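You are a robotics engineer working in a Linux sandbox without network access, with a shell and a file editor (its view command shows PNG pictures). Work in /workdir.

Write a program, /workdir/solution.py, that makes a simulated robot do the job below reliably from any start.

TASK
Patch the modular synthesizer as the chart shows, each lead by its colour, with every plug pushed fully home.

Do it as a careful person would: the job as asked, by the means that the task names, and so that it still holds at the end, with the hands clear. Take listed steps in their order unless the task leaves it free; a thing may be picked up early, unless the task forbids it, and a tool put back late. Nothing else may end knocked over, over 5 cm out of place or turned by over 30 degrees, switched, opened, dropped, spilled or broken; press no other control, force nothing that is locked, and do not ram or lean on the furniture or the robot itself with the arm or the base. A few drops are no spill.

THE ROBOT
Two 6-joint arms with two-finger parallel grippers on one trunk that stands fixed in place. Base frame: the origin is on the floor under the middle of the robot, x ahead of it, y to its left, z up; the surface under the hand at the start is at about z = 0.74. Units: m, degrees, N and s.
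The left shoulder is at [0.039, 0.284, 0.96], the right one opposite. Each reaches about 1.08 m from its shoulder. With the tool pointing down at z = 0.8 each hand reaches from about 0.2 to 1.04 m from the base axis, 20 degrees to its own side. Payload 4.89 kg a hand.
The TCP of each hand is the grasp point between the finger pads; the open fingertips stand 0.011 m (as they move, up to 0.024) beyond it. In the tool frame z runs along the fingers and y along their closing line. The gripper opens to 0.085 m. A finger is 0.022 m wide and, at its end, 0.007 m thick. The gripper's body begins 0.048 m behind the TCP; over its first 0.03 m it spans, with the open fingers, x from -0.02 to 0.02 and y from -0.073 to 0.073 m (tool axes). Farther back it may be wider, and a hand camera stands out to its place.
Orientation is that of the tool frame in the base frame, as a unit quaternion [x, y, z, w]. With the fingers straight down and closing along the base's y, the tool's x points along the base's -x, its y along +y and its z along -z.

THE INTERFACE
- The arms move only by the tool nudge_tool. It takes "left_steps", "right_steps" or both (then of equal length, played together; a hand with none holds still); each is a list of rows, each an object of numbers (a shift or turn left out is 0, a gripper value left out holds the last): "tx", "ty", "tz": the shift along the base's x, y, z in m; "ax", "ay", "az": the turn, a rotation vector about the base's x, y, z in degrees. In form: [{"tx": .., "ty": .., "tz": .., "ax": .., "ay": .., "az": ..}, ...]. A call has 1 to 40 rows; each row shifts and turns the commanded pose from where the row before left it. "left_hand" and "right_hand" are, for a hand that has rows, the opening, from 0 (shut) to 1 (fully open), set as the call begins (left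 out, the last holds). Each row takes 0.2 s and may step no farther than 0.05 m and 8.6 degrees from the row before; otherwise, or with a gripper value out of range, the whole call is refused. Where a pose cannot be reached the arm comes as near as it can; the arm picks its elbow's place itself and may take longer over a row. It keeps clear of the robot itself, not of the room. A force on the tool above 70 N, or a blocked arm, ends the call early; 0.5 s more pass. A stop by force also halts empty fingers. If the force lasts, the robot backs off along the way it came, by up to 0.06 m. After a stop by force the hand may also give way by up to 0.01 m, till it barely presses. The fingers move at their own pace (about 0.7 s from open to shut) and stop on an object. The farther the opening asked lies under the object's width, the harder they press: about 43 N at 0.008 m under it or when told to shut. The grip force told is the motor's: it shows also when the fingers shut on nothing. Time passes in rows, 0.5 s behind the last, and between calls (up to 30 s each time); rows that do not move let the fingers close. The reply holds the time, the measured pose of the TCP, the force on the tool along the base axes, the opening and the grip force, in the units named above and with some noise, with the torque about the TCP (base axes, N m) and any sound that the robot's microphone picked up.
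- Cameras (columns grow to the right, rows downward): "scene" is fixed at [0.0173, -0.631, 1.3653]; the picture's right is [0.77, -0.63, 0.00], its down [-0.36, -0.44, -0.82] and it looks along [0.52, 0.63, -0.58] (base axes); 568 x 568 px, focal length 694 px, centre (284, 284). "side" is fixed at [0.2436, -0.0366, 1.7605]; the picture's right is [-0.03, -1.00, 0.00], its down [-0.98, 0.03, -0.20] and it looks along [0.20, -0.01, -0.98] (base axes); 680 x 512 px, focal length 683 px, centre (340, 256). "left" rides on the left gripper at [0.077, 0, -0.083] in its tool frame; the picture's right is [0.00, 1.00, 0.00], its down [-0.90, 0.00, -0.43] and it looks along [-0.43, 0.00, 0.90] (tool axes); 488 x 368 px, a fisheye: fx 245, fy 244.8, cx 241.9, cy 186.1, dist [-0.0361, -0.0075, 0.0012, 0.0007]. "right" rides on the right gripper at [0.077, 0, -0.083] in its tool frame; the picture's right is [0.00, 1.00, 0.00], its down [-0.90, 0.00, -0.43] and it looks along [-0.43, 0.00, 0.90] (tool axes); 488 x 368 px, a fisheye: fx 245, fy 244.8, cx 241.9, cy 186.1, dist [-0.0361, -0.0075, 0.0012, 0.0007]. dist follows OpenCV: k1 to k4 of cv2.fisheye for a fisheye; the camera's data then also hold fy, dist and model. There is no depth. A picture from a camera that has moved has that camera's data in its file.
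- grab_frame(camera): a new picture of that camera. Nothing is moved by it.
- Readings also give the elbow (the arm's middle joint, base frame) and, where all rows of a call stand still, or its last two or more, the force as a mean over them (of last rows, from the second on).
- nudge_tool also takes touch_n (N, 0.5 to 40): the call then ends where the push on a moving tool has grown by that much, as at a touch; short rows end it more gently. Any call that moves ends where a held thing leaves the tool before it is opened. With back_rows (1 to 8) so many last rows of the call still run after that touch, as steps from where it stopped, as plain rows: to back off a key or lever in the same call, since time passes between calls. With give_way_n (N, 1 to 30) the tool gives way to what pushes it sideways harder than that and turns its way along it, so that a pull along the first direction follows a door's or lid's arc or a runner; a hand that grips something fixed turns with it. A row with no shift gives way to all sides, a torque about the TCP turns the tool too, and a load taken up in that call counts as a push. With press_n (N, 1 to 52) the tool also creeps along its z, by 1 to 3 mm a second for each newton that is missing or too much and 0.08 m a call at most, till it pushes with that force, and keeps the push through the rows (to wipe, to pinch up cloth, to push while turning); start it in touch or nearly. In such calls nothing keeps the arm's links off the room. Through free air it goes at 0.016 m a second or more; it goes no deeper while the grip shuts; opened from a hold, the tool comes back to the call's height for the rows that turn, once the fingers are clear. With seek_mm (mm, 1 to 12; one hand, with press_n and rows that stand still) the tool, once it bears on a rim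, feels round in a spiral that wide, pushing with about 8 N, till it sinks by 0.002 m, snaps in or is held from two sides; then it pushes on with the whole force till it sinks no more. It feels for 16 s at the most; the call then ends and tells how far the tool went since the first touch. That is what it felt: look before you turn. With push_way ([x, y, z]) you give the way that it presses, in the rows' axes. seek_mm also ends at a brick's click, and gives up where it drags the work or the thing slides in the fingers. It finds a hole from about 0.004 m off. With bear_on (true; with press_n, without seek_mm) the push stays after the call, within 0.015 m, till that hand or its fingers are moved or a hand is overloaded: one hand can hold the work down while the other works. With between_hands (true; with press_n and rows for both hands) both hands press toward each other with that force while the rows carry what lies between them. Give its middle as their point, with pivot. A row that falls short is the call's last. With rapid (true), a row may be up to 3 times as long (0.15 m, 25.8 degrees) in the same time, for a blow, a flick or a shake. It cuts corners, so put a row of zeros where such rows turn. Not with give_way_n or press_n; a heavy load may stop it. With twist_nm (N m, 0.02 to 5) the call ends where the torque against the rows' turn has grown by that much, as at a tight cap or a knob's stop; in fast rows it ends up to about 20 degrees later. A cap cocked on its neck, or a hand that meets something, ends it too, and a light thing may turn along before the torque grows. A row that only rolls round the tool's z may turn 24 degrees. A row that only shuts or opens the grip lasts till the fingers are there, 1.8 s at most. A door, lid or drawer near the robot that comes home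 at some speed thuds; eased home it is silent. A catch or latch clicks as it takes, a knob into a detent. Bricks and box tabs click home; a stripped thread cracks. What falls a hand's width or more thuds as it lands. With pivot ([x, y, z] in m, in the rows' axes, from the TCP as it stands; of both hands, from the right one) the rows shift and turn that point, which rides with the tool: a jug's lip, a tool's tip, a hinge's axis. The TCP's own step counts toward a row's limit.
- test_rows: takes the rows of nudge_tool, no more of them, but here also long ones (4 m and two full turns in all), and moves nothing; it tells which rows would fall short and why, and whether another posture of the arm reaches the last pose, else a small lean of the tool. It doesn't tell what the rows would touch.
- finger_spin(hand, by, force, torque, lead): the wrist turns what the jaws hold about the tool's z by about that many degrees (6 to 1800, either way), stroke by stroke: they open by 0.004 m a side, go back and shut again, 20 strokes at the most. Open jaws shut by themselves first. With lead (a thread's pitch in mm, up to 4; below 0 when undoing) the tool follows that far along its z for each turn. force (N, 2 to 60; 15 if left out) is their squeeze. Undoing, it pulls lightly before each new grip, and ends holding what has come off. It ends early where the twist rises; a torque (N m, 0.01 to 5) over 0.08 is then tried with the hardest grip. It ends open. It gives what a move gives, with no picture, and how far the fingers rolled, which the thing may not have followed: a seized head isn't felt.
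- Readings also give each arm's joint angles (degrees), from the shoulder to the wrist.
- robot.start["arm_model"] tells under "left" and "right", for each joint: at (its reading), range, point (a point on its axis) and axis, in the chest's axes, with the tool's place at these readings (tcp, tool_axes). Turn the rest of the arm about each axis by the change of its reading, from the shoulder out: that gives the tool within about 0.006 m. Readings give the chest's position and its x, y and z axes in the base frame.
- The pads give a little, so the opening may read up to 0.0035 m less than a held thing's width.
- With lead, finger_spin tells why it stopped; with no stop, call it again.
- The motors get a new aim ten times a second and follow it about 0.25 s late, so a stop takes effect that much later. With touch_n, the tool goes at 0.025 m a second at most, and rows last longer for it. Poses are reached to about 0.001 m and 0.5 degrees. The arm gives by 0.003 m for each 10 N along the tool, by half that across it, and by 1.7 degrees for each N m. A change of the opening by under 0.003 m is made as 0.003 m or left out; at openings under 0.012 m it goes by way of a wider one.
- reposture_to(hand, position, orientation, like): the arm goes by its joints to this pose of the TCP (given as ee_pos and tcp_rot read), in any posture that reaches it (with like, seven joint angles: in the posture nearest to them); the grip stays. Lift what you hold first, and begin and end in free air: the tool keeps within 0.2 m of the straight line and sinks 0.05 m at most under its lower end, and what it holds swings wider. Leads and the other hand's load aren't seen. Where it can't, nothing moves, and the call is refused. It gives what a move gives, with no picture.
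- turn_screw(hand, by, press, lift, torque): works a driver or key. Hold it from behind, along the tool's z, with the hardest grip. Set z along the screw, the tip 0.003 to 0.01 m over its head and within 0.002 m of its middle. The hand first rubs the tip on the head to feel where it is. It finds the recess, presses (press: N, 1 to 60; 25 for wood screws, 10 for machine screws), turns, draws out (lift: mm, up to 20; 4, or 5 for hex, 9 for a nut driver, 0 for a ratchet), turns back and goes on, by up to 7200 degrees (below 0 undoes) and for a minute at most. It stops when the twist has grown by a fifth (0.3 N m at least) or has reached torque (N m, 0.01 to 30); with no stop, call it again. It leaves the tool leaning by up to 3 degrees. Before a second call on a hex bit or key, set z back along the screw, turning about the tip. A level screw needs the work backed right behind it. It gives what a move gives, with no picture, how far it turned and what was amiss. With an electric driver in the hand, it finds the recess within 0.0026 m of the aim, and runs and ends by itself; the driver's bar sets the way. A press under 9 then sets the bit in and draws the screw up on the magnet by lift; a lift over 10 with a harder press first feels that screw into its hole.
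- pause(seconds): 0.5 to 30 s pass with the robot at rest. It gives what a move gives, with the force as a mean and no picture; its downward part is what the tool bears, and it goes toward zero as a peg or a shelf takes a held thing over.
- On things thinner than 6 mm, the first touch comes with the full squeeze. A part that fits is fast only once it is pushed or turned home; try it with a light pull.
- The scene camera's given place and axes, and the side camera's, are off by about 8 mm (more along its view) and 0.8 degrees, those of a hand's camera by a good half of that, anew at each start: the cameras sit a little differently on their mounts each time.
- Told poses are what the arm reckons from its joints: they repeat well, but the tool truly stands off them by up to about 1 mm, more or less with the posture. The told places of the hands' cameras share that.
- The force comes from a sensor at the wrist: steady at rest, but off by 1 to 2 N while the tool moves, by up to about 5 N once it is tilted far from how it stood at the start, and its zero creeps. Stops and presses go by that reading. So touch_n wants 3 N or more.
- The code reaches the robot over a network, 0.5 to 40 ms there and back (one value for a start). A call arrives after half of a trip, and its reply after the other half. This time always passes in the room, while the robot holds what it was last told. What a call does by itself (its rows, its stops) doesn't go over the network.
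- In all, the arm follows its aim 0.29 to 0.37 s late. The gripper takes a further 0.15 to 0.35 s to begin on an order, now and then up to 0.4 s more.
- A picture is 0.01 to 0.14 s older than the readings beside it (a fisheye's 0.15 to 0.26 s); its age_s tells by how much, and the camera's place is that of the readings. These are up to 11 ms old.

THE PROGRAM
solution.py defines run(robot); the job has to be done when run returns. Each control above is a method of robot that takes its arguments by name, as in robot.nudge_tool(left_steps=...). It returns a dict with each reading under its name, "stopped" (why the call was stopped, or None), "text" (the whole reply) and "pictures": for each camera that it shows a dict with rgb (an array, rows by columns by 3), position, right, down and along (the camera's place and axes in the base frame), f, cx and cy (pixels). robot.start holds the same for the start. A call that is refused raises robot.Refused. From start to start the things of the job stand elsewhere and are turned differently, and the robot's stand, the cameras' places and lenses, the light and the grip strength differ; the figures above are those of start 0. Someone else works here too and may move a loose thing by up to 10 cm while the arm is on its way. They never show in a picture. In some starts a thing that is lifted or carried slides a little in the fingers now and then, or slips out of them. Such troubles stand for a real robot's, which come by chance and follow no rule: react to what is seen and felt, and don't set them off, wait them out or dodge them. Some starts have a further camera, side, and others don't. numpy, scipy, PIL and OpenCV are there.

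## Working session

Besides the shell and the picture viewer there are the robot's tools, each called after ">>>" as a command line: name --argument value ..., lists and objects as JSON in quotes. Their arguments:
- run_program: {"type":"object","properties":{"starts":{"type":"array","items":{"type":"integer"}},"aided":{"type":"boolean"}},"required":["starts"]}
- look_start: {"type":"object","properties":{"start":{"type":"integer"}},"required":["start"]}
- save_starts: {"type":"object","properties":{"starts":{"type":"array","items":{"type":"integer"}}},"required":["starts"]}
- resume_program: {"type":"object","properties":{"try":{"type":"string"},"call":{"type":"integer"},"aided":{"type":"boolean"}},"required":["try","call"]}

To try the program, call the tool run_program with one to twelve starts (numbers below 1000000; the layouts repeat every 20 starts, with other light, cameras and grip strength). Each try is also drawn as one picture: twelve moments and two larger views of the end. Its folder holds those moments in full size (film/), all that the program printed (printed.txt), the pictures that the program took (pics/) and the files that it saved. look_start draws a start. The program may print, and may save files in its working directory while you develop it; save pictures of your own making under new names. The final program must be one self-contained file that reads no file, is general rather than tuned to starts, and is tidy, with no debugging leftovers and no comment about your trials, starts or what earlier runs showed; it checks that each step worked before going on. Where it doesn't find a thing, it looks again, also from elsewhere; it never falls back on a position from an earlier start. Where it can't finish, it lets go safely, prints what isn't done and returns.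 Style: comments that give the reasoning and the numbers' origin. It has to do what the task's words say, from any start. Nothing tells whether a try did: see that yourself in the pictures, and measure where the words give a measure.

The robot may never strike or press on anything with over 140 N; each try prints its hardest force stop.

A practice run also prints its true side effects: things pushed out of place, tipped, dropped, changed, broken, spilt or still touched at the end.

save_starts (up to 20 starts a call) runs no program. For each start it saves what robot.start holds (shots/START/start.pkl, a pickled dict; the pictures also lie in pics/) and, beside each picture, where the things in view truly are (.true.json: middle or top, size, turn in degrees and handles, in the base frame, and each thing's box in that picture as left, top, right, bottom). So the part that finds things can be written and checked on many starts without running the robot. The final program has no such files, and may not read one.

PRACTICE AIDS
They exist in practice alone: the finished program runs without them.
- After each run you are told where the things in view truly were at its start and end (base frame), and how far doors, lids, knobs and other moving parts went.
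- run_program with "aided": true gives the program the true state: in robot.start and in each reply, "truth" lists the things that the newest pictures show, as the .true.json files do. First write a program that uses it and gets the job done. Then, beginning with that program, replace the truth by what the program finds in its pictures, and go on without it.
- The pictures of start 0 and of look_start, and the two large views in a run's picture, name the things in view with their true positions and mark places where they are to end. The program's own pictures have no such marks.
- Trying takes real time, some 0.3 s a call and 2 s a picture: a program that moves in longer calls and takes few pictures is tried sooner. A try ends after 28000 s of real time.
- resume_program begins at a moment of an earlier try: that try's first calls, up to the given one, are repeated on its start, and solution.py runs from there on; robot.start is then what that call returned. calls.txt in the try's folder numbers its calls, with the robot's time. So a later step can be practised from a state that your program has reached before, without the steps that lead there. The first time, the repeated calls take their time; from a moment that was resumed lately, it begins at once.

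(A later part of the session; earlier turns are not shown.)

```bash
cd /workdir; cat src/h_job.py | head -520
```

```text
# ------------------------------------------------------------------------ job

NARROW = 0.030      # opening that passes between two plugs 40 mm apart
WIDE = 0.045        # opening for a plug that sways in the air
HANG_Z = 1.22       # a lead held this high clears the bottles with its lower plug
HOVER = 0.11        # a pin this far over its jack has the jack and the other hand's plug in view
HOME_FORCE = 22.0   # a plug snaps in at about 14 N
ARM_STIFFNESS = 2600.0      # N/m, pushing down with the fingers at 45 degrees
# Yaws of a hand over the panel, inward from its fore-and-aft line. The outer ones serve for
# jacks so near the shoulder that the elbow would fold to its stop.
YAWS = np.array([20, 35, 5, 50, -10, 65, -25, 80, -40, 95, 110])
# A jack draws a pin in from about 1.5 mm off. Every try starts from fresh pictures, so the
# second aims straight again; the others cover an error that the pictures share.
AIMS = [np.zeros(3)] * 2 + list(0.002 * heading(np.arange(0, 360, 60))) + list(0.004 * heading(np.arange(0, 360, 45)))


class Job:
    def __init__(self, robot):
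        self.hands = Hands(robot)
        self.synth = self.chart = self.lettering = None
        self.seated = {}        # jack: colour
        self.misses = {}        # jack: failed tries to enter it

    def jack_top(self, jack):
        return to_base(self.synth, on_panel(jack))

    def yaws(self, hand):
        return self.synth[2] - SIDE[hand] * YAWS

    def mind_plugs(self, but=None):
        """Make the plugs that are in count as obstacles."""
        self.hands.fixtures = np.concatenate([np.zeros((0, 4))] + [
            chain(self.jack_top(jack), self.jack_top(jack) + 0.04 * UP, 0.007, 5) for jack in self.seated if jack != but])

    def park(self, hand):
        self.hands.must_go(hand, [(np.array([x, 0.42 * SIDE[hand], 1.10]), aim(0, 0)) for x in (0.40, 0.32)])

    # ---- looking round

    def overview(self, attempt=0):
        """Six pictures of the table and the chart; those from outside show how low the things at its ends are.

        Each further attempt looks from somewhere else.
        """
        views, shift = [], ((0, 0, 0), (0.05, 0.04, 0.05), (-0.05, -0.04, 0.03))[attempt % 3]
        for x, y, z, yaw, lean in ((0.42, 0.60, 1.08, 90, -5), (0.48, 0.28, 1.05, 0, -20), (0.45, 0.17, 1.10, 0, 20)):
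            for hand in HANDS:
                self.hands.must_go(hand, [(np.array([x, y * SIDE[hand], z + up]) + shift, aim(-SIDE[hand] * yaw, lean))
                                          for up in (0, 0.06, 0.12)], FULL_OPEN)
            views += [self.hands.look(hand) for hand in HANDS]
        return views

    def set_up(self, attempt):
        """Find the synthesizer and the chart, calibrate both cameras and return what the chart says."""
        hands = self.hands
        views = self.overview(attempt)
        for hand in HANDS:
            balance_colours(hands.lenses[hand], [view for view in views if view.hand == hand])
        for view in views:
            view.refresh()
        self.synth, synth_score = locate(views[2:], synth_pattern(), (0.55, 0, 0), (0.25, 0.36, 48))
        self.chart, chart_score = locate(views[2:], chart_pattern(), (0.7, 0, 0), (0.2, 0.36, 40))
        if min(synth_score, chart_score) < 0.5:     # in plain view both score about 0.8
            raise Trouble("did not find the synthesizer and the chart")
        hands.room = Room(views, self.synth, self.chart)
        for hand in HANDS:
            views += self.calibrate(hand)
        for view in views:
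            view.refresh()
        self.chart, _ = locate(views[2:6], chart_pattern(), self.chart, (0.015, 0.015, 8))
        patch = read_chart(views, self.chart)
        if not patch:
            raise Trouble("could not read the chart")
        return patch

    def calibrate(self, hand):
        """Find how the camera sits on its mount, from the jacks' rings seen from six sides."""
        self.park(OTHER[hand])
        middle, views = to_base(self.synth, [-0.025, 0, PANEL_HEIGHT]), []
        for yaw, lean in ((0, -25), (60, -10), (0, 15), (-35, 40), (-85, 25), (-85, -15)):
            if self.hands.go(hand, [viewpoint(middle, self.synth[2] + SIDE[hand] * yaw, lean + more, distance)
                                    for more in (0, 15) for distance in (0.23, 0.28)]):
                views.append(self.hands.look(hand))
        if len(views) < 4:
            raise Trouble(f"no room for the {hand} hand to look at the panel")
        self.synth, _ = locate(views, synth_pattern(), self.synth, (0.12, 0.12, 24))
        for reach in (0.022, 0.006, 0.004):
            self.synth, agree = fit_panel(views, self.synth, JACKS, reach, [self.hands.lenses[hand]])
            for view in views:
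                view.refresh()
        if agree < 0.75 * len(JACKS) * len(views):
            raise Trouble(f"the {hand} camera did not make out the jacks")
        self.hands.room.synth, self.lettering = self.synth, Lettering(views, self.synth)
        return views

    def track_synth(self, views):
        """Find the synthesizer again, in case it was moved, and refine its place on the empty jacks."""
        rough, _ = locate(views, synth_pattern(), self.synth, (0.12, 0.12, 24))
        place, score = max((self.lettering.locate(views, middle) for middle in (self.synth, rough)), key=lambda found: found[1])
        if score > 0.27:        # the right place scores about 0.5, the best wrong one 0.2
            empty = [jack for jack in JACKS if jack not in self.seated]
            self.synth = self.hands.room.synth = fit_panel(views, place, empty, 0.003)[0]
            self.mind_plugs()

    def survey(self, attempt):
        """Look at the whole table afresh, since anything loose may have been moved."""
        views = self.overview(attempt)
        self.track_synth(views[2:])
        place, score = locate(views[2:], chart_pattern(), self.chart, (0.12, 0.12, 16))
        if score > likeness(views[2:], chart_pattern(), self.chart[None])[0] + 0.15:
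            self.chart = place
        self.hands.room = Room(views, self.synth, self.chart)
        return views

    # ---- taking a lead

    def take(self, hand, colour, plug, options, width):
        """Close the hand on a plug, after a last look from just outside the grasp."""
        hands = self.hands
        for _, (p, R), way_in, own in options[:12]:
            if hands.go(hand, [(p - APPROACH * way_in, R)], width, beyond=[(p, R)]):
                break
        else:
            raise Trouble(f"no free way to the {colour} plug")
        # A hanging plug creeps by some millimetres as its cord relaxes.
        steps = np.stack(np.meshgrid(np.arange(-8, 9), np.arange(-8, 9)), -1).reshape(-1, 2)
        drifts = 0.001 * steps @ np.linalg.svd(way_in[None])[2][1:]
        scores = plug_score([hands.look(hand)], colour, plug.face + drifts, np.tile(plug.back, (len(drifts), 1)))
        best = (scores - 0.04 * np.linalg.norm(steps, axis=1)).argmax()
        if scores[best] < 0.35:
            raise Trouble(f"the {colour} plug is no longer where it was")
        if steps[best].any():
            hands.shift(hand, drifts[best], 0.01)
        hands.shift(hand, APPROACH * way_in, 0.005, touch_n=8)
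        hands.wait(hand, 1.0, 0.0)
        if not 0.010 < hands.width(hand) < 0.014:
            hands.release(hand, width)
            hands.shift(hand, -APPROACH * way_in, 0.01)
            raise Trouble(f"the {hand} hand missed the {colour} plug")
        hands.held[hand] = own

    def pick(self, colour, attempt):
        """Find a loose plug of this colour, take it and lift it a little."""
        hands = self.hands
        views = self.survey(attempt)
        # A lead that slipped may lie on the panel, on a block or in the other leads' loops.
        rough = [plug for plug in find_plugs(views, colour, (0.1, -0.7, TABLE_Z + 0.002), (0.9, 0.7, TABLE_Z + (0.17 if attempt else 0.07)))
                 if to_own(self.chart, plug.middle)[0] < 0 or abs(to_own(self.chart, plug.middle)[1]) > CHART_HALF_WIDTH]
        for guess in rough[:3]:
            near = "left" if guess.middle[1] > 0 else "right"
            self.park(OTHER[near])
            close = []
            for yaw, lean in ((-70, 5), (70, 5), (0, -35)):
                if hands.go(near, [viewpoint(guess.middle, yaw + 20 * (attempt % 3), lean, d) for d in (0.2, 0.24, 0.28, 0.33)], NARROW):
                    close.append(hands.look(near))
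            plugs = [settled(plug) for plug in find_plugs(close, colour, guess.middle - [0.12, 0.12, 0.02], guess.middle + [0.12, 0.12, 0.03])
                     if plug.score > 0.55]
            hands.room = Room(views + close, self.synth, self.chart)
            for hand in (near, OTHER[near]):
                self.park(OTHER[hand])
                choices = [(options[0][0] + 5 * crowding(close, plug) - plug.score, plug, options)
                           for plug in plugs for options in [grasps(hands, hand, plug, -UP, NARROW)] if options]
                if choices:
                    # After a failure the other plug gets its turn.
                    _, plug, options = sorted(choices, key=lambda choice: choice[0])[attempt % len(choices)]
                    self.take(hand, colour, plug, options, NARROW)
                    return hands.shift(hand, 0.03 * UP, 0.015)
        raise Trouble(f"found no {colour} plug to take")

    def draw_up(self, hand, limit):
        """Raise a held plug till its lead hangs free; False if the cord holds it back with `limit` newtons."""
        hands = self.hands
        for _ in range(3):
            (p, R), rest = hands.aimed[hand], hands.force(hand)
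            goals = [(np.append(p[:2], z), axes) for z in (HANG_Z - 0.06, HANG_Z - 0.1) for axes in (R, aim(0, 0))]
            way = next(filter(None, (hands.route(hand, goal) for goal in goals)), None)
            if not way:
                raise Trouble(f"no free way up for the {hand} hand")
            hands.play({hand: poses_along((p, R), way, 0.02, 8)}, touch_n=limit)
            if not hands.reading["stopped"]:
                return True
            hands.wait(hand, 0.4)
            if np.linalg.norm(hands.force(hand) - rest) > limit / 2:     # else it was the sensor's error in motion
                break
        return False

    def hold_down(self, hand):
        """Set the shut fingers on the panel's front edge, between two modules, and bear on it with 25 N."""
        hands = self.hands
        hands.wait(hand, 1.0, 0.0)
        corner = np.array([0.011, 0, finger_reach(0.0)])
        spots = [to_base(self.synth, [-0.058, SIDE[hand] * k * MODULE_PITCH, PANEL_HEIGHT + 0.012]) for k in (0.5, -0.5, 1.5)]
        hands.must_go(hand, [(spot - R @ corner, R) for spot in spots for R in aim(self.yaws(hand)[:7], BEST_SLANT)])
        hands.shift(hand, -0.016 * UP, 0.002, touch_n=8)
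        hands.shift(hand, -17 / ARM_STIFFNESS * UP, 0.002)

    def lift(self, hand):
        """Raise a lead off the table. A cord that is caught under the case would drag it along from about 4 N on."""
        if self.draw_up(hand, 3):
            return
        self.hold_down(OTHER[hand])
        try:
            free = self.draw_up(hand, 12)
        finally:
            self.hands.shift(OTHER[hand], 0.04 * UP, 0.004)
        if not free:
            self.put_down()
            raise Trouble("the cord is caught")
        self.park(OTHER[hand])

    def hang_pose(self, hand, out=0.03, below=0.0, yaw=50):
        """A pose high in front of the synthesizer, `out` to the hand's own side and facing `yaw` inward."""
        x = np.clip(self.synth[0] - 0.17, 0.35, 0.42)
        return np.array([x, out * SIDE[hand], HANG_Z - below]), aim(-yaw * SIDE[hand], BEST_SLANT)

    def hang(self, hand):
        """Hold a lead up by one plug, in front of the synthesizer."""
        self.park(OTHER[hand])
        if self.hands.aimed[hand][0][2] < HANG_Z - 0.11:
            self.lift(hand)
        self.hands.must_go(hand, [self.hang_pose(hand)])

    def hand_over(self, holder):
        """With a plug in each hand, lower the other hand's to where it will hang and let it go there."""
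        hands, other = self.hands, OTHER[holder]
        hands.go_together({hand: self.hang_pose(hand, 0.09, 0.12, 35) for hand in HANDS})
        hands.go_together({holder: self.hang_pose(holder), other: self.hang_pose(other, 0.08, 0.16, 35)})
        self.let_go(other, WIDE)

    def take_hanging(self, hand, colour):
        """Take the plug that hangs from the other hand.

        The cord keeps some of its last bend, so the plug may point any way; end-on it is not recognised.
        """
        hands = self.hands
        top = hands.pose(OTHER[hand])[0]
        guess, views = top + 0.05 * heading(50 * SIDE[hand]) - 0.25 * UP, []
        for yaw, leans in ((90, (38, 48)), (10, (38, 48)), (50, (75, 60)), (110, (75, 60)), (-10, (75, 60))):
            if not hands.go(hand, [viewpoint(guess, -SIDE[hand] * yaw, lean, d) for lean in leans for d in (0.23, 0.28, 0.2)], WIDE):
                continue
            hands.wait(hand, 2.0)
            views.append(hands.look(hand))
            plugs = find_plugs(views, colour, guess - 0.1, guess + 0.1)
            if plugs and plugs[0].score > (0.8 if len(views) < 4 else 0.55):
                return self.take(hand, colour, plugs[0], grasps(hands, hand, plugs[0], heading(-45 * SIDE[hand]), WIDE), WIDE)
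        raise Trouble(f"saw no {colour} plug hanging")

    def let_go(self, hand, width=NARROW):
        """Open the hand and draw it back along its fingers, so that no cord stays between them."""
        self.hands.release(hand, width)
        self.hands.shift(hand, -0.07 * self.hands.aimed[hand][1][:, 2], 0.015)

    def put_down(self):
        """Lower whatever plug is held to the table and let it go there."""
        hands = self.hands
        if len(hands.held) == 2:
            self.hand_over("left")
        for hand in list(hands.held):
            self.park(OTHER[hand])
            p, R = hands.aimed[hand]
            front = to_base(self.synth, [-0.13, np.clip(to_own(self.synth, p)[1], -0.1, 0.1), 0])
            hands.go(hand, [(np.append(spot[:2], TABLE_Z + z), axes) for z in (0.05, 0.09) for spot in (p, front) for axes in (R, aim(0, 0))])
            self.let_go(hand, WIDE)

    def grip_at(self, hand, jack):
        """Close the hand on the plug that stands in a jack; False if there is none."""
        hands, own = self.hands, plug_in_pads(BEST_SLANT, 0.011)[0]
        self.mind_plugs(but=jack)
        for yaw in self.yaws(hand):
            p, R = upright(own, yaw, self.jack_top(jack) + (0.002 - PIN_LENGTH) * UP)
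            if hands.margins({hand: (p[None], R[None])}, NARROW)[0] > 0 and hands.go(hand, [(p - 0.09 * R[:, 2], R)], NARROW, [(p, R)]):
                break
        else:
            raise Trouble("no free way to a plug in the panel")
        hands.shift(hand, 0.09 * R[:, 2], 0.005, touch_n=8)
        hands.wait(hand, 1.0, 0.0)
        if hands.width(hand) < 0.010:
            self.let_go(hand)
            return False
        hands.held[hand] = own
        return True

    def unplug(self, hand, jack):
        """Draw a plug out of its jack, which takes about 7 N: less than the synthesizer weighs."""
        gripped = self.grip_at(hand, jack)
        del self.seated[jack]
        if gripped:
            self.hands.shift(hand, 0.03 * UP, 0.002)

    # ---- plugging in

    def stances(self, hand, jack):
        """Poses for both hands, best first, with this hand's pin over a jack and room to push it home.

        The other hand stands near enough to keep a lead between them slack, and its camera
        sees the pin from the side, clear of its own fingers.
        """
        hands, other, own = self.hands, OTHER[hand], self.hands.held[hand]
        k, j, bearing, apart = (g.ravel() for g in np.meshgrid(*[np.arange(len(YAWS))] * 2, (90, 70, 110, 50), (0.15, 0.18)))
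        tip = self.jack_top(jack) + HOVER * UP
        p, R = upright(own, self.yaws(hand)[k], tip)
        q, Q = p + apart[:, None] * heading(self.synth[2] + SIDE[other] * bearing), aim(self.yaws(other)[j], BEST_SLANT)
        sight = unit(tip - q - Q @ CAMERA)
        in_tool, sideways = np.einsum("ni,nij->nj", sight, Q), np.abs((sight * R[:, :, 1]).sum(1))
        use = np.flatnonzero((in_tool @ CAMERA_AXIS > 0.62) & (np.abs(in_tool[:, 1]) > 0.25) & (sideways > 0.55))
        p, R, q, Q = p[use], R[use], q[use], Q[use]
        spare = np.minimum(*(hands.margins({hand: (p - down * UP, R), other: (q, Q)}, pins=not down) for down in (0, HOVER + PIN_LENGTH)))
        cost = (0.1 * k + 0.04 * j + 10 * apart + 0.01 * np.abs(bearing - 90) - sideways)[use] - 30 * np.minimum(spare, 0.01)
        return [{hand: (p[n], R[n]), other: (q[n], Q[n])} for n in np.argsort(cost) if spare[n] > 0]

    def hover(self, hand, jack):
        hands, other, stances = self.hands, OTHER[hand], self.stances(hand, jack)
        for stance in stances[:6] + stances[6:60:4]:
            if hands.go_together(stance, {hand: stance[hand][0] - (HOVER + PIN_LENGTH) * UP, other: stance[other][0]}):
                return
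        # An empty hand need not keep in step, and can go round.
        if stances and other not in hands.held:
            self.park(other)
            if hands.go(hand, [stances[0][hand]]) and hands.go(other, [stances[0][other]]):
                return
        raise Trouble("no room for both hands over the panel")

    def check_grips(self, colour):
        """Look with both cameras at the panel, and at how each plug that both can see sits in its hand."""
        hands = self.hands
        views = [hands.look(hand) for hand in HANDS]
        self.track_synth(views)
        for hand, own in list(hands.held.items()):
            if all(view.sees(own.carried(*hands.pose(hand)).tip[None])[0] for view in views if view.hand != hand):
                hands.held[hand] = find_held(views, colour, hand, own)

    def press(self, hand, jack, rest):
        """Push down in 2 mm steps till the plug is home or its pin bears on the panel; True if it snapped in."""
        hands, snapped = self.hands, False
        for _ in range(20):
            force = (hands.force(hand) - rest)[2]
            depth = self.jack_top(jack)[2] - hands.held[hand].carried(*hands.pose(hand)).tip[2]
            snapped |= "snap" in hands.reading["text"]
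            if force > (HOME_FORCE if depth > 0.0025 else 9) or depth > PIN_LENGTH + 0.008:
                break
            hands.shift(hand, -0.002 * UP, 0.001)
        hands.shift(hand, max(force, 0) / ARM_STIFFNESS * UP, 0.002)
        return snapped

    def insert(self, hand, colour, jack):
        """One try to push a plug into its jack. A miss shifts it in the fingers, so the next try looks again."""
        hands, misses = self.hands, self.misses.get(jack, 0)
        own, (_, R) = hands.held[hand], hands.aimed[hand]
        yaw = np.degrees(np.arctan2(-R[0, 1], R[1, 1]))
        p, R = upright(own, yaw, self.jack_top(jack) + AIMS[misses % len(AIMS)] + 0.004 * UP)
        hands.follow(hand, [(p + 0.08 * UP, R), (p + 0.012 * UP, R)], step=0.02)
        hands.follow(hand, [(p, R)], step=0.005)
        rest = hands.force(hand)
        hands.shift(hand, -0.007 * UP, 0.002)
        if self.press(hand, jack, rest):
            self.seated[jack] = colour
            self.let_go(hand)
            self.mind_plugs()
        else:
            self.misses[jack] = misses + 1
            hands.follow(hand, [(p + 0.01 * UP, R)], step=0.004)

    # ---- the whole patch

    def advance(self, colour, jacks, attempt):
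        """Take the next step for one lead, from whatever the hands hold and whatever is plugged in."""
        hands = self.hands
        jack_of = dict(zip(HANDS, jacks))
        waiting = [hand for hand in HANDS if jack_of[hand] not in self.seated]

        def ready():
            return [hand for hand in hands.held if fit_to_insert(hands.held[hand])]

        if set(waiting) <= set(ready()):
            hand, place = waiting[0], self.synth
            self.hover(hand, jack_of[hand])
            self.check_grips(colour)
            # If the synthesizer was moved, the stance has to be chosen anew.
            if set(waiting) <= set(ready()) and np.abs(self.synth - place)[:2].max() < 0.01:
                self.insert(hand, colour, jack_of[hand])
        elif len(waiting) == 1:
            # The cord is too short to regrip one end while the other is in.
            hand = OTHER[waiting[0]]
            if waiting[0] not in hands.held:
                self.park(waiting[0])
            self.unplug(hand, jack_of[hand])
        elif not hands.held:
            self.pick(colour, attempt)
        else:
            holder = (ready() or list(hands.held))[0]
            if OTHER[holder] in hands.held:
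                self.hand_over(holder)
            self.hang(holder)
            self.take_hanging(OTHER[holder], colour)

    def patch(self, colour, jacks):
        """Plug in one lead, which takes four steps if nothing goes wrong."""
        troubles = 0
        for _ in range(40):
            if all(jack in self.seated for jack in jacks) or troubles == 8:
                break
            try:
                self.advance(colour, jacks, troubles)
            except Trouble as trouble:
                print(f"{colour} lead: {trouble}")
                troubles += 1
                for hand in HANDS:      # shut fingers without a plug may have its cord
                    if hand not in self.hands.held and self.hands.width(hand) < 0.02:
                        self.let_go(hand, WIDE)
        self.put_down()

    def inspect(self):
        """Look at every plug that should be in: push home those that stand proud, and forget those that are gone.

        Returns whether all were found home.
        """
        hands, views = self.hands, []
        self.survey(0)
        for hand in HANDS:
            self.park(OTHER[hand])
            for side, yaw in ((0.06, -35), (0.03, 15)):
                target = to_base(self.synth, [-0.025, SIDE[hand] * side, PANEL_HEIGHT])
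                if hands.go(hand, [viewpoint(target, self.synth[2] + SIDE[hand] * (yaw + more), lean, distance)
                                   for distance in (0.26, 0.3) for lean in (35, 20) for more in (0, 15, -15)]):
                    views.append(hands.look(hand))
        if len(views) < 2:
            raise Trouble("no room to look at the plugs")
        self.track_synth(views)
        lifts = {jack: standing_proud(views, colour, self.jack_top(jack)) for jack, colour in self.seated.items()}
        for jack, lift in lifts.items():
            hand = "left" if jack[0] < 3 else "right"
            if lift is None:
                del self.seated[jack]
            elif lift > 0.0025:     # a plug that has not snapped in stands 4 mm higher
                self.park(OTHER[hand])
                if self.grip_at(hand, jack):
                    self.press(hand, jack, hands.force(hand))
                    self.let_go(hand)
            self.mind_plugs()
        return all(lift is not None and lift <= 0.0025 for lift in lifts.values())


def settled(plug):
    """A plug that is seen within 2.5 mm of lying flat on the table does lie flat."""
    rest = TABLE_Z + BARREL_RADIUS
    if plug.middle[2] > rest + 0.0025 or abs(plug.back[2]) > 0.2:
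        return plug
    return Plug(np.append(plug.face[:2], rest), unit(plug.back * [1, 1, 0]), plug.score)


def crowding(views, plug):
    """The share of the spots where the fingers come down beside a plug that some cord covers."""
    across = unit(np.cross(UP, plug.back) + 1e-9)
    spots = np.array([plug.face + s * plug.back + a * side * across - 0.003 * UP
                      for s in np.arange(0.010, 0.03, 0.003) for a in np.arange(0.011, 0.03, 0.002) for side in (-1, 1)])
    covered = [np.max([view.sample(coloured(view, colour), spots) for colour in LEAD_COLOURS], axis=0) for view in views]
    return float((np.median(covered, axis=0) > 0.3).mean())


def standing_proud(views, colour, jack_top):
    """How far the plug in a jack stands over the panel, or None if there is none of this colour."""
    lifts = np.arange(-0.003, PIN_LENGTH, 0.0005)
    faces, backs = jack_top + lifts[:, None] * UP, np.tile(UP, (len(lifts), 1))
    scores = np.mean([body_evidence(view, colour, faces, backs) for view in views], axis=0)
    return lifts[scores.argmax()] if scores.max() > 0.2 else None


def run(robot):
    job, patch, checked = Job(robot), None, False
    try:
        for attempt in range(6):
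            try:
                patch = patch or job.set_up(attempt)
                # The rear row comes first, while no plug stands in front of it.
                for colour, jacks in sorted(patch.items(), key=lambda item: [row for _, row in item[1]].count("front")):
                    job.patch(colour, jacks)
                checked = job.inspect() and len(job.seated) == 2 * len(patch)
                if checked:
                    break
            except Trouble as trouble:
                print(trouble)
        job.put_down()
        for hand in HANDS:
            job.park(hand)
    except (Trouble, robot.Refused) as trouble:
        print(f"stopped: {trouble}")
        for hand in list(job.hands.held):
            job.hands.release(hand, WIDE)
    if checked:
        print("Done: every lead is patched as the chart shows and was seen to be home.")
    elif patch:
        left = [colour for colour, jacks in patch.items() if any(jack not in job.seated for jack in jacks)]
        print("Not done: " + (f"these leads are not in: {', '.join(left)}." if left else "not every plug was seen to be home."))
    else:
        print("Not done: no lead is patched, since the synthesizer or the chart could not be made out.")
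```

```bash
cd /workdir; cat src/a_base.py src/b_view.py
```

```text
import cv2
import numpy as np
from scipy import ndimage, optimize
from scipy.spatial import cKDTree
from scipy.spatial.transform import Rotation

UP = np.array([0.0, 0.0, 1.0])
HANDS = ("left", "right")
OTHER = {"left": "right", "right": "left"}
SIDE = {"left": 1.0, "right": -1.0}     # sign of y on the hand's own side
TABLE_Z = 0.74
FULL_OPEN = 0.085


def unit(v):
    return v / np.linalg.norm(v, axis=-1, keepdims=True)


def heading(degrees):
    """The level unit vector at this angle from the base's x."""
    a = np.radians(degrees)
    return np.stack([np.cos(a), np.sin(a), 0.0 * a], -1)


def turn(rotvec):
    return Rotation.from_rotvec(rotvec).as_matrix()


def angle_between(a, b):
    return np.degrees(np.arccos(np.clip(unit(a) @ unit(b), -1, 1)))


def aim(yaw, lean):
    """Tool axes with the fingers leaning from straight down toward `yaw`.

    The camera rides on the side that faces away from `yaw`.
    """
    down = np.diag([-1.0, 1.0, -1.0])
    return turn(np.multiply.outer(np.radians(yaw), UP)) @ turn([0, -np.radians(lean), 0]) @ down


def ramp(x, zero, one):
    return np.clip((x - zero) / (one - zero), 0.0, 1.0)


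def search(score, middle, spread, step):
    """The best point within `spread` of `middle` and its score: a grid, then ever finer ones round the best."""
    def grid(centre, half, step):
        axes = [c + s * np.arange(-round(h / s), round(h / s) + 1) for c, h, s in zip(centre, half, step)]
        return np.stack(np.meshgrid(*axes), -1).reshape(-1, len(axes))

    points, step = grid(middle, spread, step), np.array(step)
    for keep in (24, 8, 3, 1):
        scores = np.concatenate([score(points[k:k + 4000]) for k in range(0, len(points), 4000)])
        best, step = points[np.argsort(-scores)[:keep]], step / 2
        points = np.concatenate([grid(point, step, step) for point in best])
    return best[0], float(scores.max())


# ---------------------------------------------------------------- robot shape

def finger_reach(width):
    """How far the fingertips stand beyond the TCP: they swing on 57 mm links."""
    return 0.024 - 0.057 + np.sqrt(0.057 ** 2 - (width / 2 - 0.005) ** 2)


def finger_boxes(width):
    """The two fingers as (low corner, high corner) in the tool frame."""
    tip, inner = finger_reach(width), width / 2
    return [(np.array([-0.011, y, tip - 0.044]), np.array([0.011, y + 0.013, tip]))
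            for y in (inner, -inner - 0.013)]


def chain(a, b, radius, count):
    """Spheres (x, y, z, radius) from a to b; a and b may be stacks of points."""
    t = np.linspace(0, 1, count)[:, None]
    centres = np.asarray(a)[..., None, :] * (1 - t) + np.asarray(b)[..., None, :] * t
    return np.concatenate([centres, np.full(centres.shape[:-1] + (1,), radius)], -1)


def gripper_spheres(width):
    """The gripper behind its fingers, in the tool frame, as measured from side views."""
    tip, half, opened = finger_reach(width), width / 2, width / FULL_OPEN
    parts = [chain([0, -0.022, -0.070], [0, 0.022, -0.070], 0.024, 3),         # palm
             chain([0, 0, -0.110], [0, 0, -0.240], 0.040, 6),                   # motor and wrist
             chain([-0.043, 0, -0.092], [-0.043, 0, -0.112], 0.026, 2),         # box at its back
             chain([0.082, 0, -0.098], [0.082, 0, -0.098], 0.023, 1)]           # camera
    for s in (1, -1):
        knuckle = [0, s * (0.057 + 0.010 * opened), -0.067 - 0.019 * opened]
        parts.append(chain([0, s * (half + 0.022), tip - 0.051], knuckle, 0.013, 5))
        parts.append(chain([0, s * (half + 0.004), tip - 0.050], [0, s * 0.013, -0.060], 0.016, 3))
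    return np.concatenate(parts)


def finger_points(width):
    """Points on the fingers' outlines, as spheres of no size."""
    grids = [np.stack(np.meshgrid(*map(np.linspace, lo, hi, (3, 2, 4))), -1).reshape(-1, 3)
             for lo, hi in finger_boxes(width)]
    return np.pad(np.concatenate(grids), ((0, 0), (0, 1)))


def placed(spheres, p, R):
    """Tool-frame spheres at one pose or at a stack of poses."""
    centres = p[..., None, :] + spheres[:, :3] @ np.swapaxes(R, -1, -2)
    radii = np.broadcast_to(spheres[:, 3:], centres.shape[:-1] + (1,))
    return np.concatenate([centres, radii], -1)


class Arm:
    """Closed-form kinematics of one arm, in the elbow-up posture that it starts in."""

    def __init__(self, model, chest):
        point, axis = np.array(model["point"]) + chest, np.array(model["axis"])
        tcp, across = np.array(model["tcp"]) + chest, axis[1]

        def in_plane(v):
            return np.linalg.norm(v - (v @ across) * across)

        wrist = point[5] + ((tcp - point[5]) @ axis[5]) * axis[5]
        self.base, self.sense = point[0], np.sign(axis[0][2])
        self.offset = (wrist - self.base) @ across
        self.upper, self.fore = in_plane(point[3] - point[1]), in_plane(point[4] - point[3])
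        self.link, self.tool = np.linalg.norm(wrist - point[5]), np.linalg.norm(tcp - wrist)
        self.limits = np.delete(np.array(model["range"]), 2, 0)     # the third entry is no joint

    def solve(self, p, R):
        """Joint angles (NaN out of reach) and the links' spheres for a stack of poses."""
        x, z = R[..., 0], R[..., 2]
        wrist = p - self.tool * z
        d = wrist - self.base
        with np.errstate(invalid="ignore"):
            swing = np.arctan2(d[:, 1], d[:, 0]) - np.arcsin(self.offset / np.hypot(d[:, 0], d[:, 1]))
            out = np.stack([np.cos(swing), np.sin(swing), 0 * swing], -1)
            across = np.cross(UP, out)
            link = unit(np.cross(z, across))
            cuff = wrist - self.link * link
            r, h = ((cuff - self.base) * out).sum(-1), cuff[:, 2] - self.base[2]
            bend = np.arccos((r * r + h * h - self.upper ** 2 - self.fore ** 2) / (2 * self.upper * self.fore))
        lift = np.arctan2(r, h) - np.arctan2(self.fore * np.sin(bend), self.upper + self.fore * np.cos(bend))
        pitch = lift + bend + np.arctan2(link[:, 2], (link * out).sum(-1))
        tilt = np.pi / 2 - self.sense * np.arcsin((z * across).sum(-1))
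        roll = -self.sense * np.arctan2((np.cross(link, x) * z).sum(-1), -(link * x).sum(-1))
        joints = np.degrees(np.stack([self.sense * swing, lift, bend, pitch, tilt, roll], -1))
        elbow = self.base + self.upper * (np.sin(lift)[:, None] * out + np.cos(lift)[:, None] * UP)
        aside = self.offset * across
        spheres = np.concatenate([chain(self.base + aside, elbow + aside, 0.062, 6),
                                  chain(elbow, cuff - aside, 0.055, 8),
                                  chain(cuff - 1.2 * aside, cuff, 0.050, 4),
                                  chain(cuff - 0.02 * link, wrist, 0.050, 4),
                                  chain(wrist - 0.02 * z, wrist, 0.048, 2)], 1)
        return joints, spheres

    def slack(self, joints):
        """Degrees left to the nearest joint stop; a near-straight elbow counts as one."""
        room = np.minimum(joints - self.limits[:, 0], self.limits[:, 1] - joints).min(-1)
        return np.nan_to_num(np.minimum(room, joints[:, 2] - 15), nan=-90.0)


def poses_between(start, goal, count):
    """Poses evenly spaced on the straight move from `start` to `goal`, without the start itself."""
    t = np.arange(1, count + 1)[:, None] / count
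    rotvec = Rotation.from_matrix(goal[1] @ start[1].T).as_rotvec()
    return start[0] + t * (goal[0] - start[0]), turn(t * rotvec) @ start[1]


def poses_along(start, goals, step, degrees):
    """Poses on straight moves through `goals`, at most `step` and `degrees` apart."""
    legs = []
    for a, b in zip([start] + goals, goals):
        angle = np.degrees(Rotation.from_matrix(b[1] @ a[1].T).magnitude())
        legs.append(poses_between(a, b, int(max(np.linalg.norm(b[0] - a[0]) / step, angle / degrees)) + 1))
    return tuple(np.concatenate(part) for part in zip(*legs))


# -------------------------------------------------------------------- cameras

FAR = 10.0


class Lens:
    """What belongs to one hand's camera: its fisheye model, mounting error and colour cast."""

    def __init__(self, picture):
        self.focal = np.array([picture["f"], picture.get("fy", picture["f"])])
        self.centre = np.array([picture["cx"], picture["cy"]])
        self.k = np.array(picture.get("dist", np.zeros(4)))
        self.mount = np.zeros(6)        # rotation vector and shift, in the camera's axes
        self.gain = np.ones(3, np.float32)
        rows, cols = picture["rgb"].shape[:2]
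        m = (np.stack(np.meshgrid(np.arange(cols), np.arange(rows)), -1) - self.centre) / self.focal
        radius = np.maximum(np.linalg.norm(m, axis=-1), 1e-9)
        table = np.linspace(0, 1.5, 1500)
        theta = np.interp(radius, self.distort(table), table)
        self.rays = np.dstack([m * (np.sin(theta) / radius)[..., None], np.cos(theta)])
        self.lit = radius < 1.02        # the fisheye's image circle; the corners are black

    def distort(self, theta):
        t = theta * theta
        return theta * (1 + t * (self.k[0] + t * (self.k[1] + t * (self.k[2] + t * self.k[3]))))

    def pixel(self, q):
        r = np.maximum(np.hypot(q[..., 0], q[..., 1]), 1e-9)
        theta = np.minimum(np.arctan2(r, q[..., 2]), 1.5)
        return q[..., :2] * (self.distort(theta) / r)[..., None] * self.focal + self.centre


class View:
    """One picture of a hand's camera, with the shape of the robot when it was taken."""

    def __init__(self, hand, picture, lens, grippers, links):
        self.hand, self.lens, self.raw = hand, lens, picture["rgb"]
        self.grippers, self.links = grippers, links     # {hand: (p, R, width)}, other arm's spheres
        u, _, vt = np.linalg.svd(np.array([picture[k] for k in ("right", "down", "along")]).T)
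        self.told = (np.array(picture["position"]), u @ vt)
        self.refresh()

    def refresh(self):
        """Apply the lens's present calibration."""
        self.eye, self.axes = self.mounted(self.lens.mount)
        self.rgb = self.raw.astype(np.float32) * self.lens.gain
        self.cache = {}

    def mounted(self, error):
        eye, axes = self.told
        return eye + axes @ error[3:], axes @ turn(error[:3])

    def pixel(self, points):
        return self.lens.pixel((points - self.eye) @ self.axes)

    def rays(self, window=np.s_[:, :]):
        return self.lens.rays[window] @ self.axes.T

    def sample(self, image, points, smooth=True):
        """Values of `image` where the points appear; zero outside the picture."""
        uv = self.pixel(points).astype(np.float32).reshape(-1, 2)
        n = len(uv)
        grid = np.pad(uv, ((0, -n % 1024), (0, 0))).reshape(-1, 1024, 2)    # remap wants a 2-D map
        got = cv2.remap(image, grid, None, cv2.INTER_LINEAR if smooth else cv2.INTER_NEAREST)
        return got.reshape((-1,) + image.shape[2:])[:n].reshape(points.shape[:-1] + image.shape[2:])

    def free_range(self):
        """How far each pixel sees before it meets the robot; zero in the black corners."""
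        if "range" not in self.cache:
            rays = self.rays(np.s_[::2, ::2]).astype(np.float32)
            depth = np.where(self.lens.lit[::2, ::2], FAR, 0.0)
            spheres = [self.links]
            for p, R, width in self.grippers.values():
                body = placed(gripper_spheres(width), p, R)
                spheres.append(body[np.linalg.norm(body[:, :3] - self.eye, axis=1) > body[:, 3] + 0.008])
                for lo, hi in finger_boxes(width):
                    depth = np.minimum(depth, box_depth((self.eye - p) @ R, rays @ R, lo - 0.0005, hi + 0.0005))
            spheres = np.concatenate(spheres)
            distances = np.linalg.norm(spheres[:, :3] - self.eye, axis=1)
            cones = np.sqrt(1 - np.minimum((spheres[:, 3] + 0.003) / distances, 1) ** 2)
            hit = rays @ unit(spheres[:, :3] - self.eye).T.astype(np.float32) > cones
            depth = np.minimum(depth, np.where(hit, (distances - spheres[:, 3]).astype(np.float32), FAR).min(-1))
            size = self.raw.shape[1::-1]
            self.cache["range"] = cv2.resize(depth.astype(np.float32), size, interpolation=cv2.INTER_NEAREST)
        return self.cache["range"]

    def open_pixels(self):
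        """1 where the picture surely shows the room and not the robot, else 0."""
        if "open" not in self.cache:
            self.cache["open"] = cv2.erode((self.free_range() == FAR).astype(np.float32), np.ones((7, 7)))
        return self.cache["open"]

    def sees(self, points):
        return self.sample(self.free_range(), points, False) > np.linalg.norm(points - self.eye, axis=-1)


def box_depth(origin, rays, lo, hi):
    """Distance along each ray to an axis-aligned box; infinite where it misses."""
    with np.errstate(divide="ignore", invalid="ignore"):
        a, b = (lo - origin) / rays, (hi - origin) / rays
    enter, leave = np.minimum(a, b).max(-1), np.maximum(a, b).min(-1)
    return np.where((enter <= leave) & (leave > 0), enter, np.inf)


def balance_colours(lens, views):
    """Set the gains that make the grey table, most of any overhead picture, neutral."""
    pixels = np.concatenate([v.raw[v.open_pixels() > 0] for v in views]).astype(np.float32)
    level = np.median(pixels, axis=0)
    for spread in (0.3, 0.15):
        level = np.median(pixels[np.abs(pixels / level - 1).max(1) < spread], axis=0)
    lens.gain = (1 / level).astype(np.float32)
```

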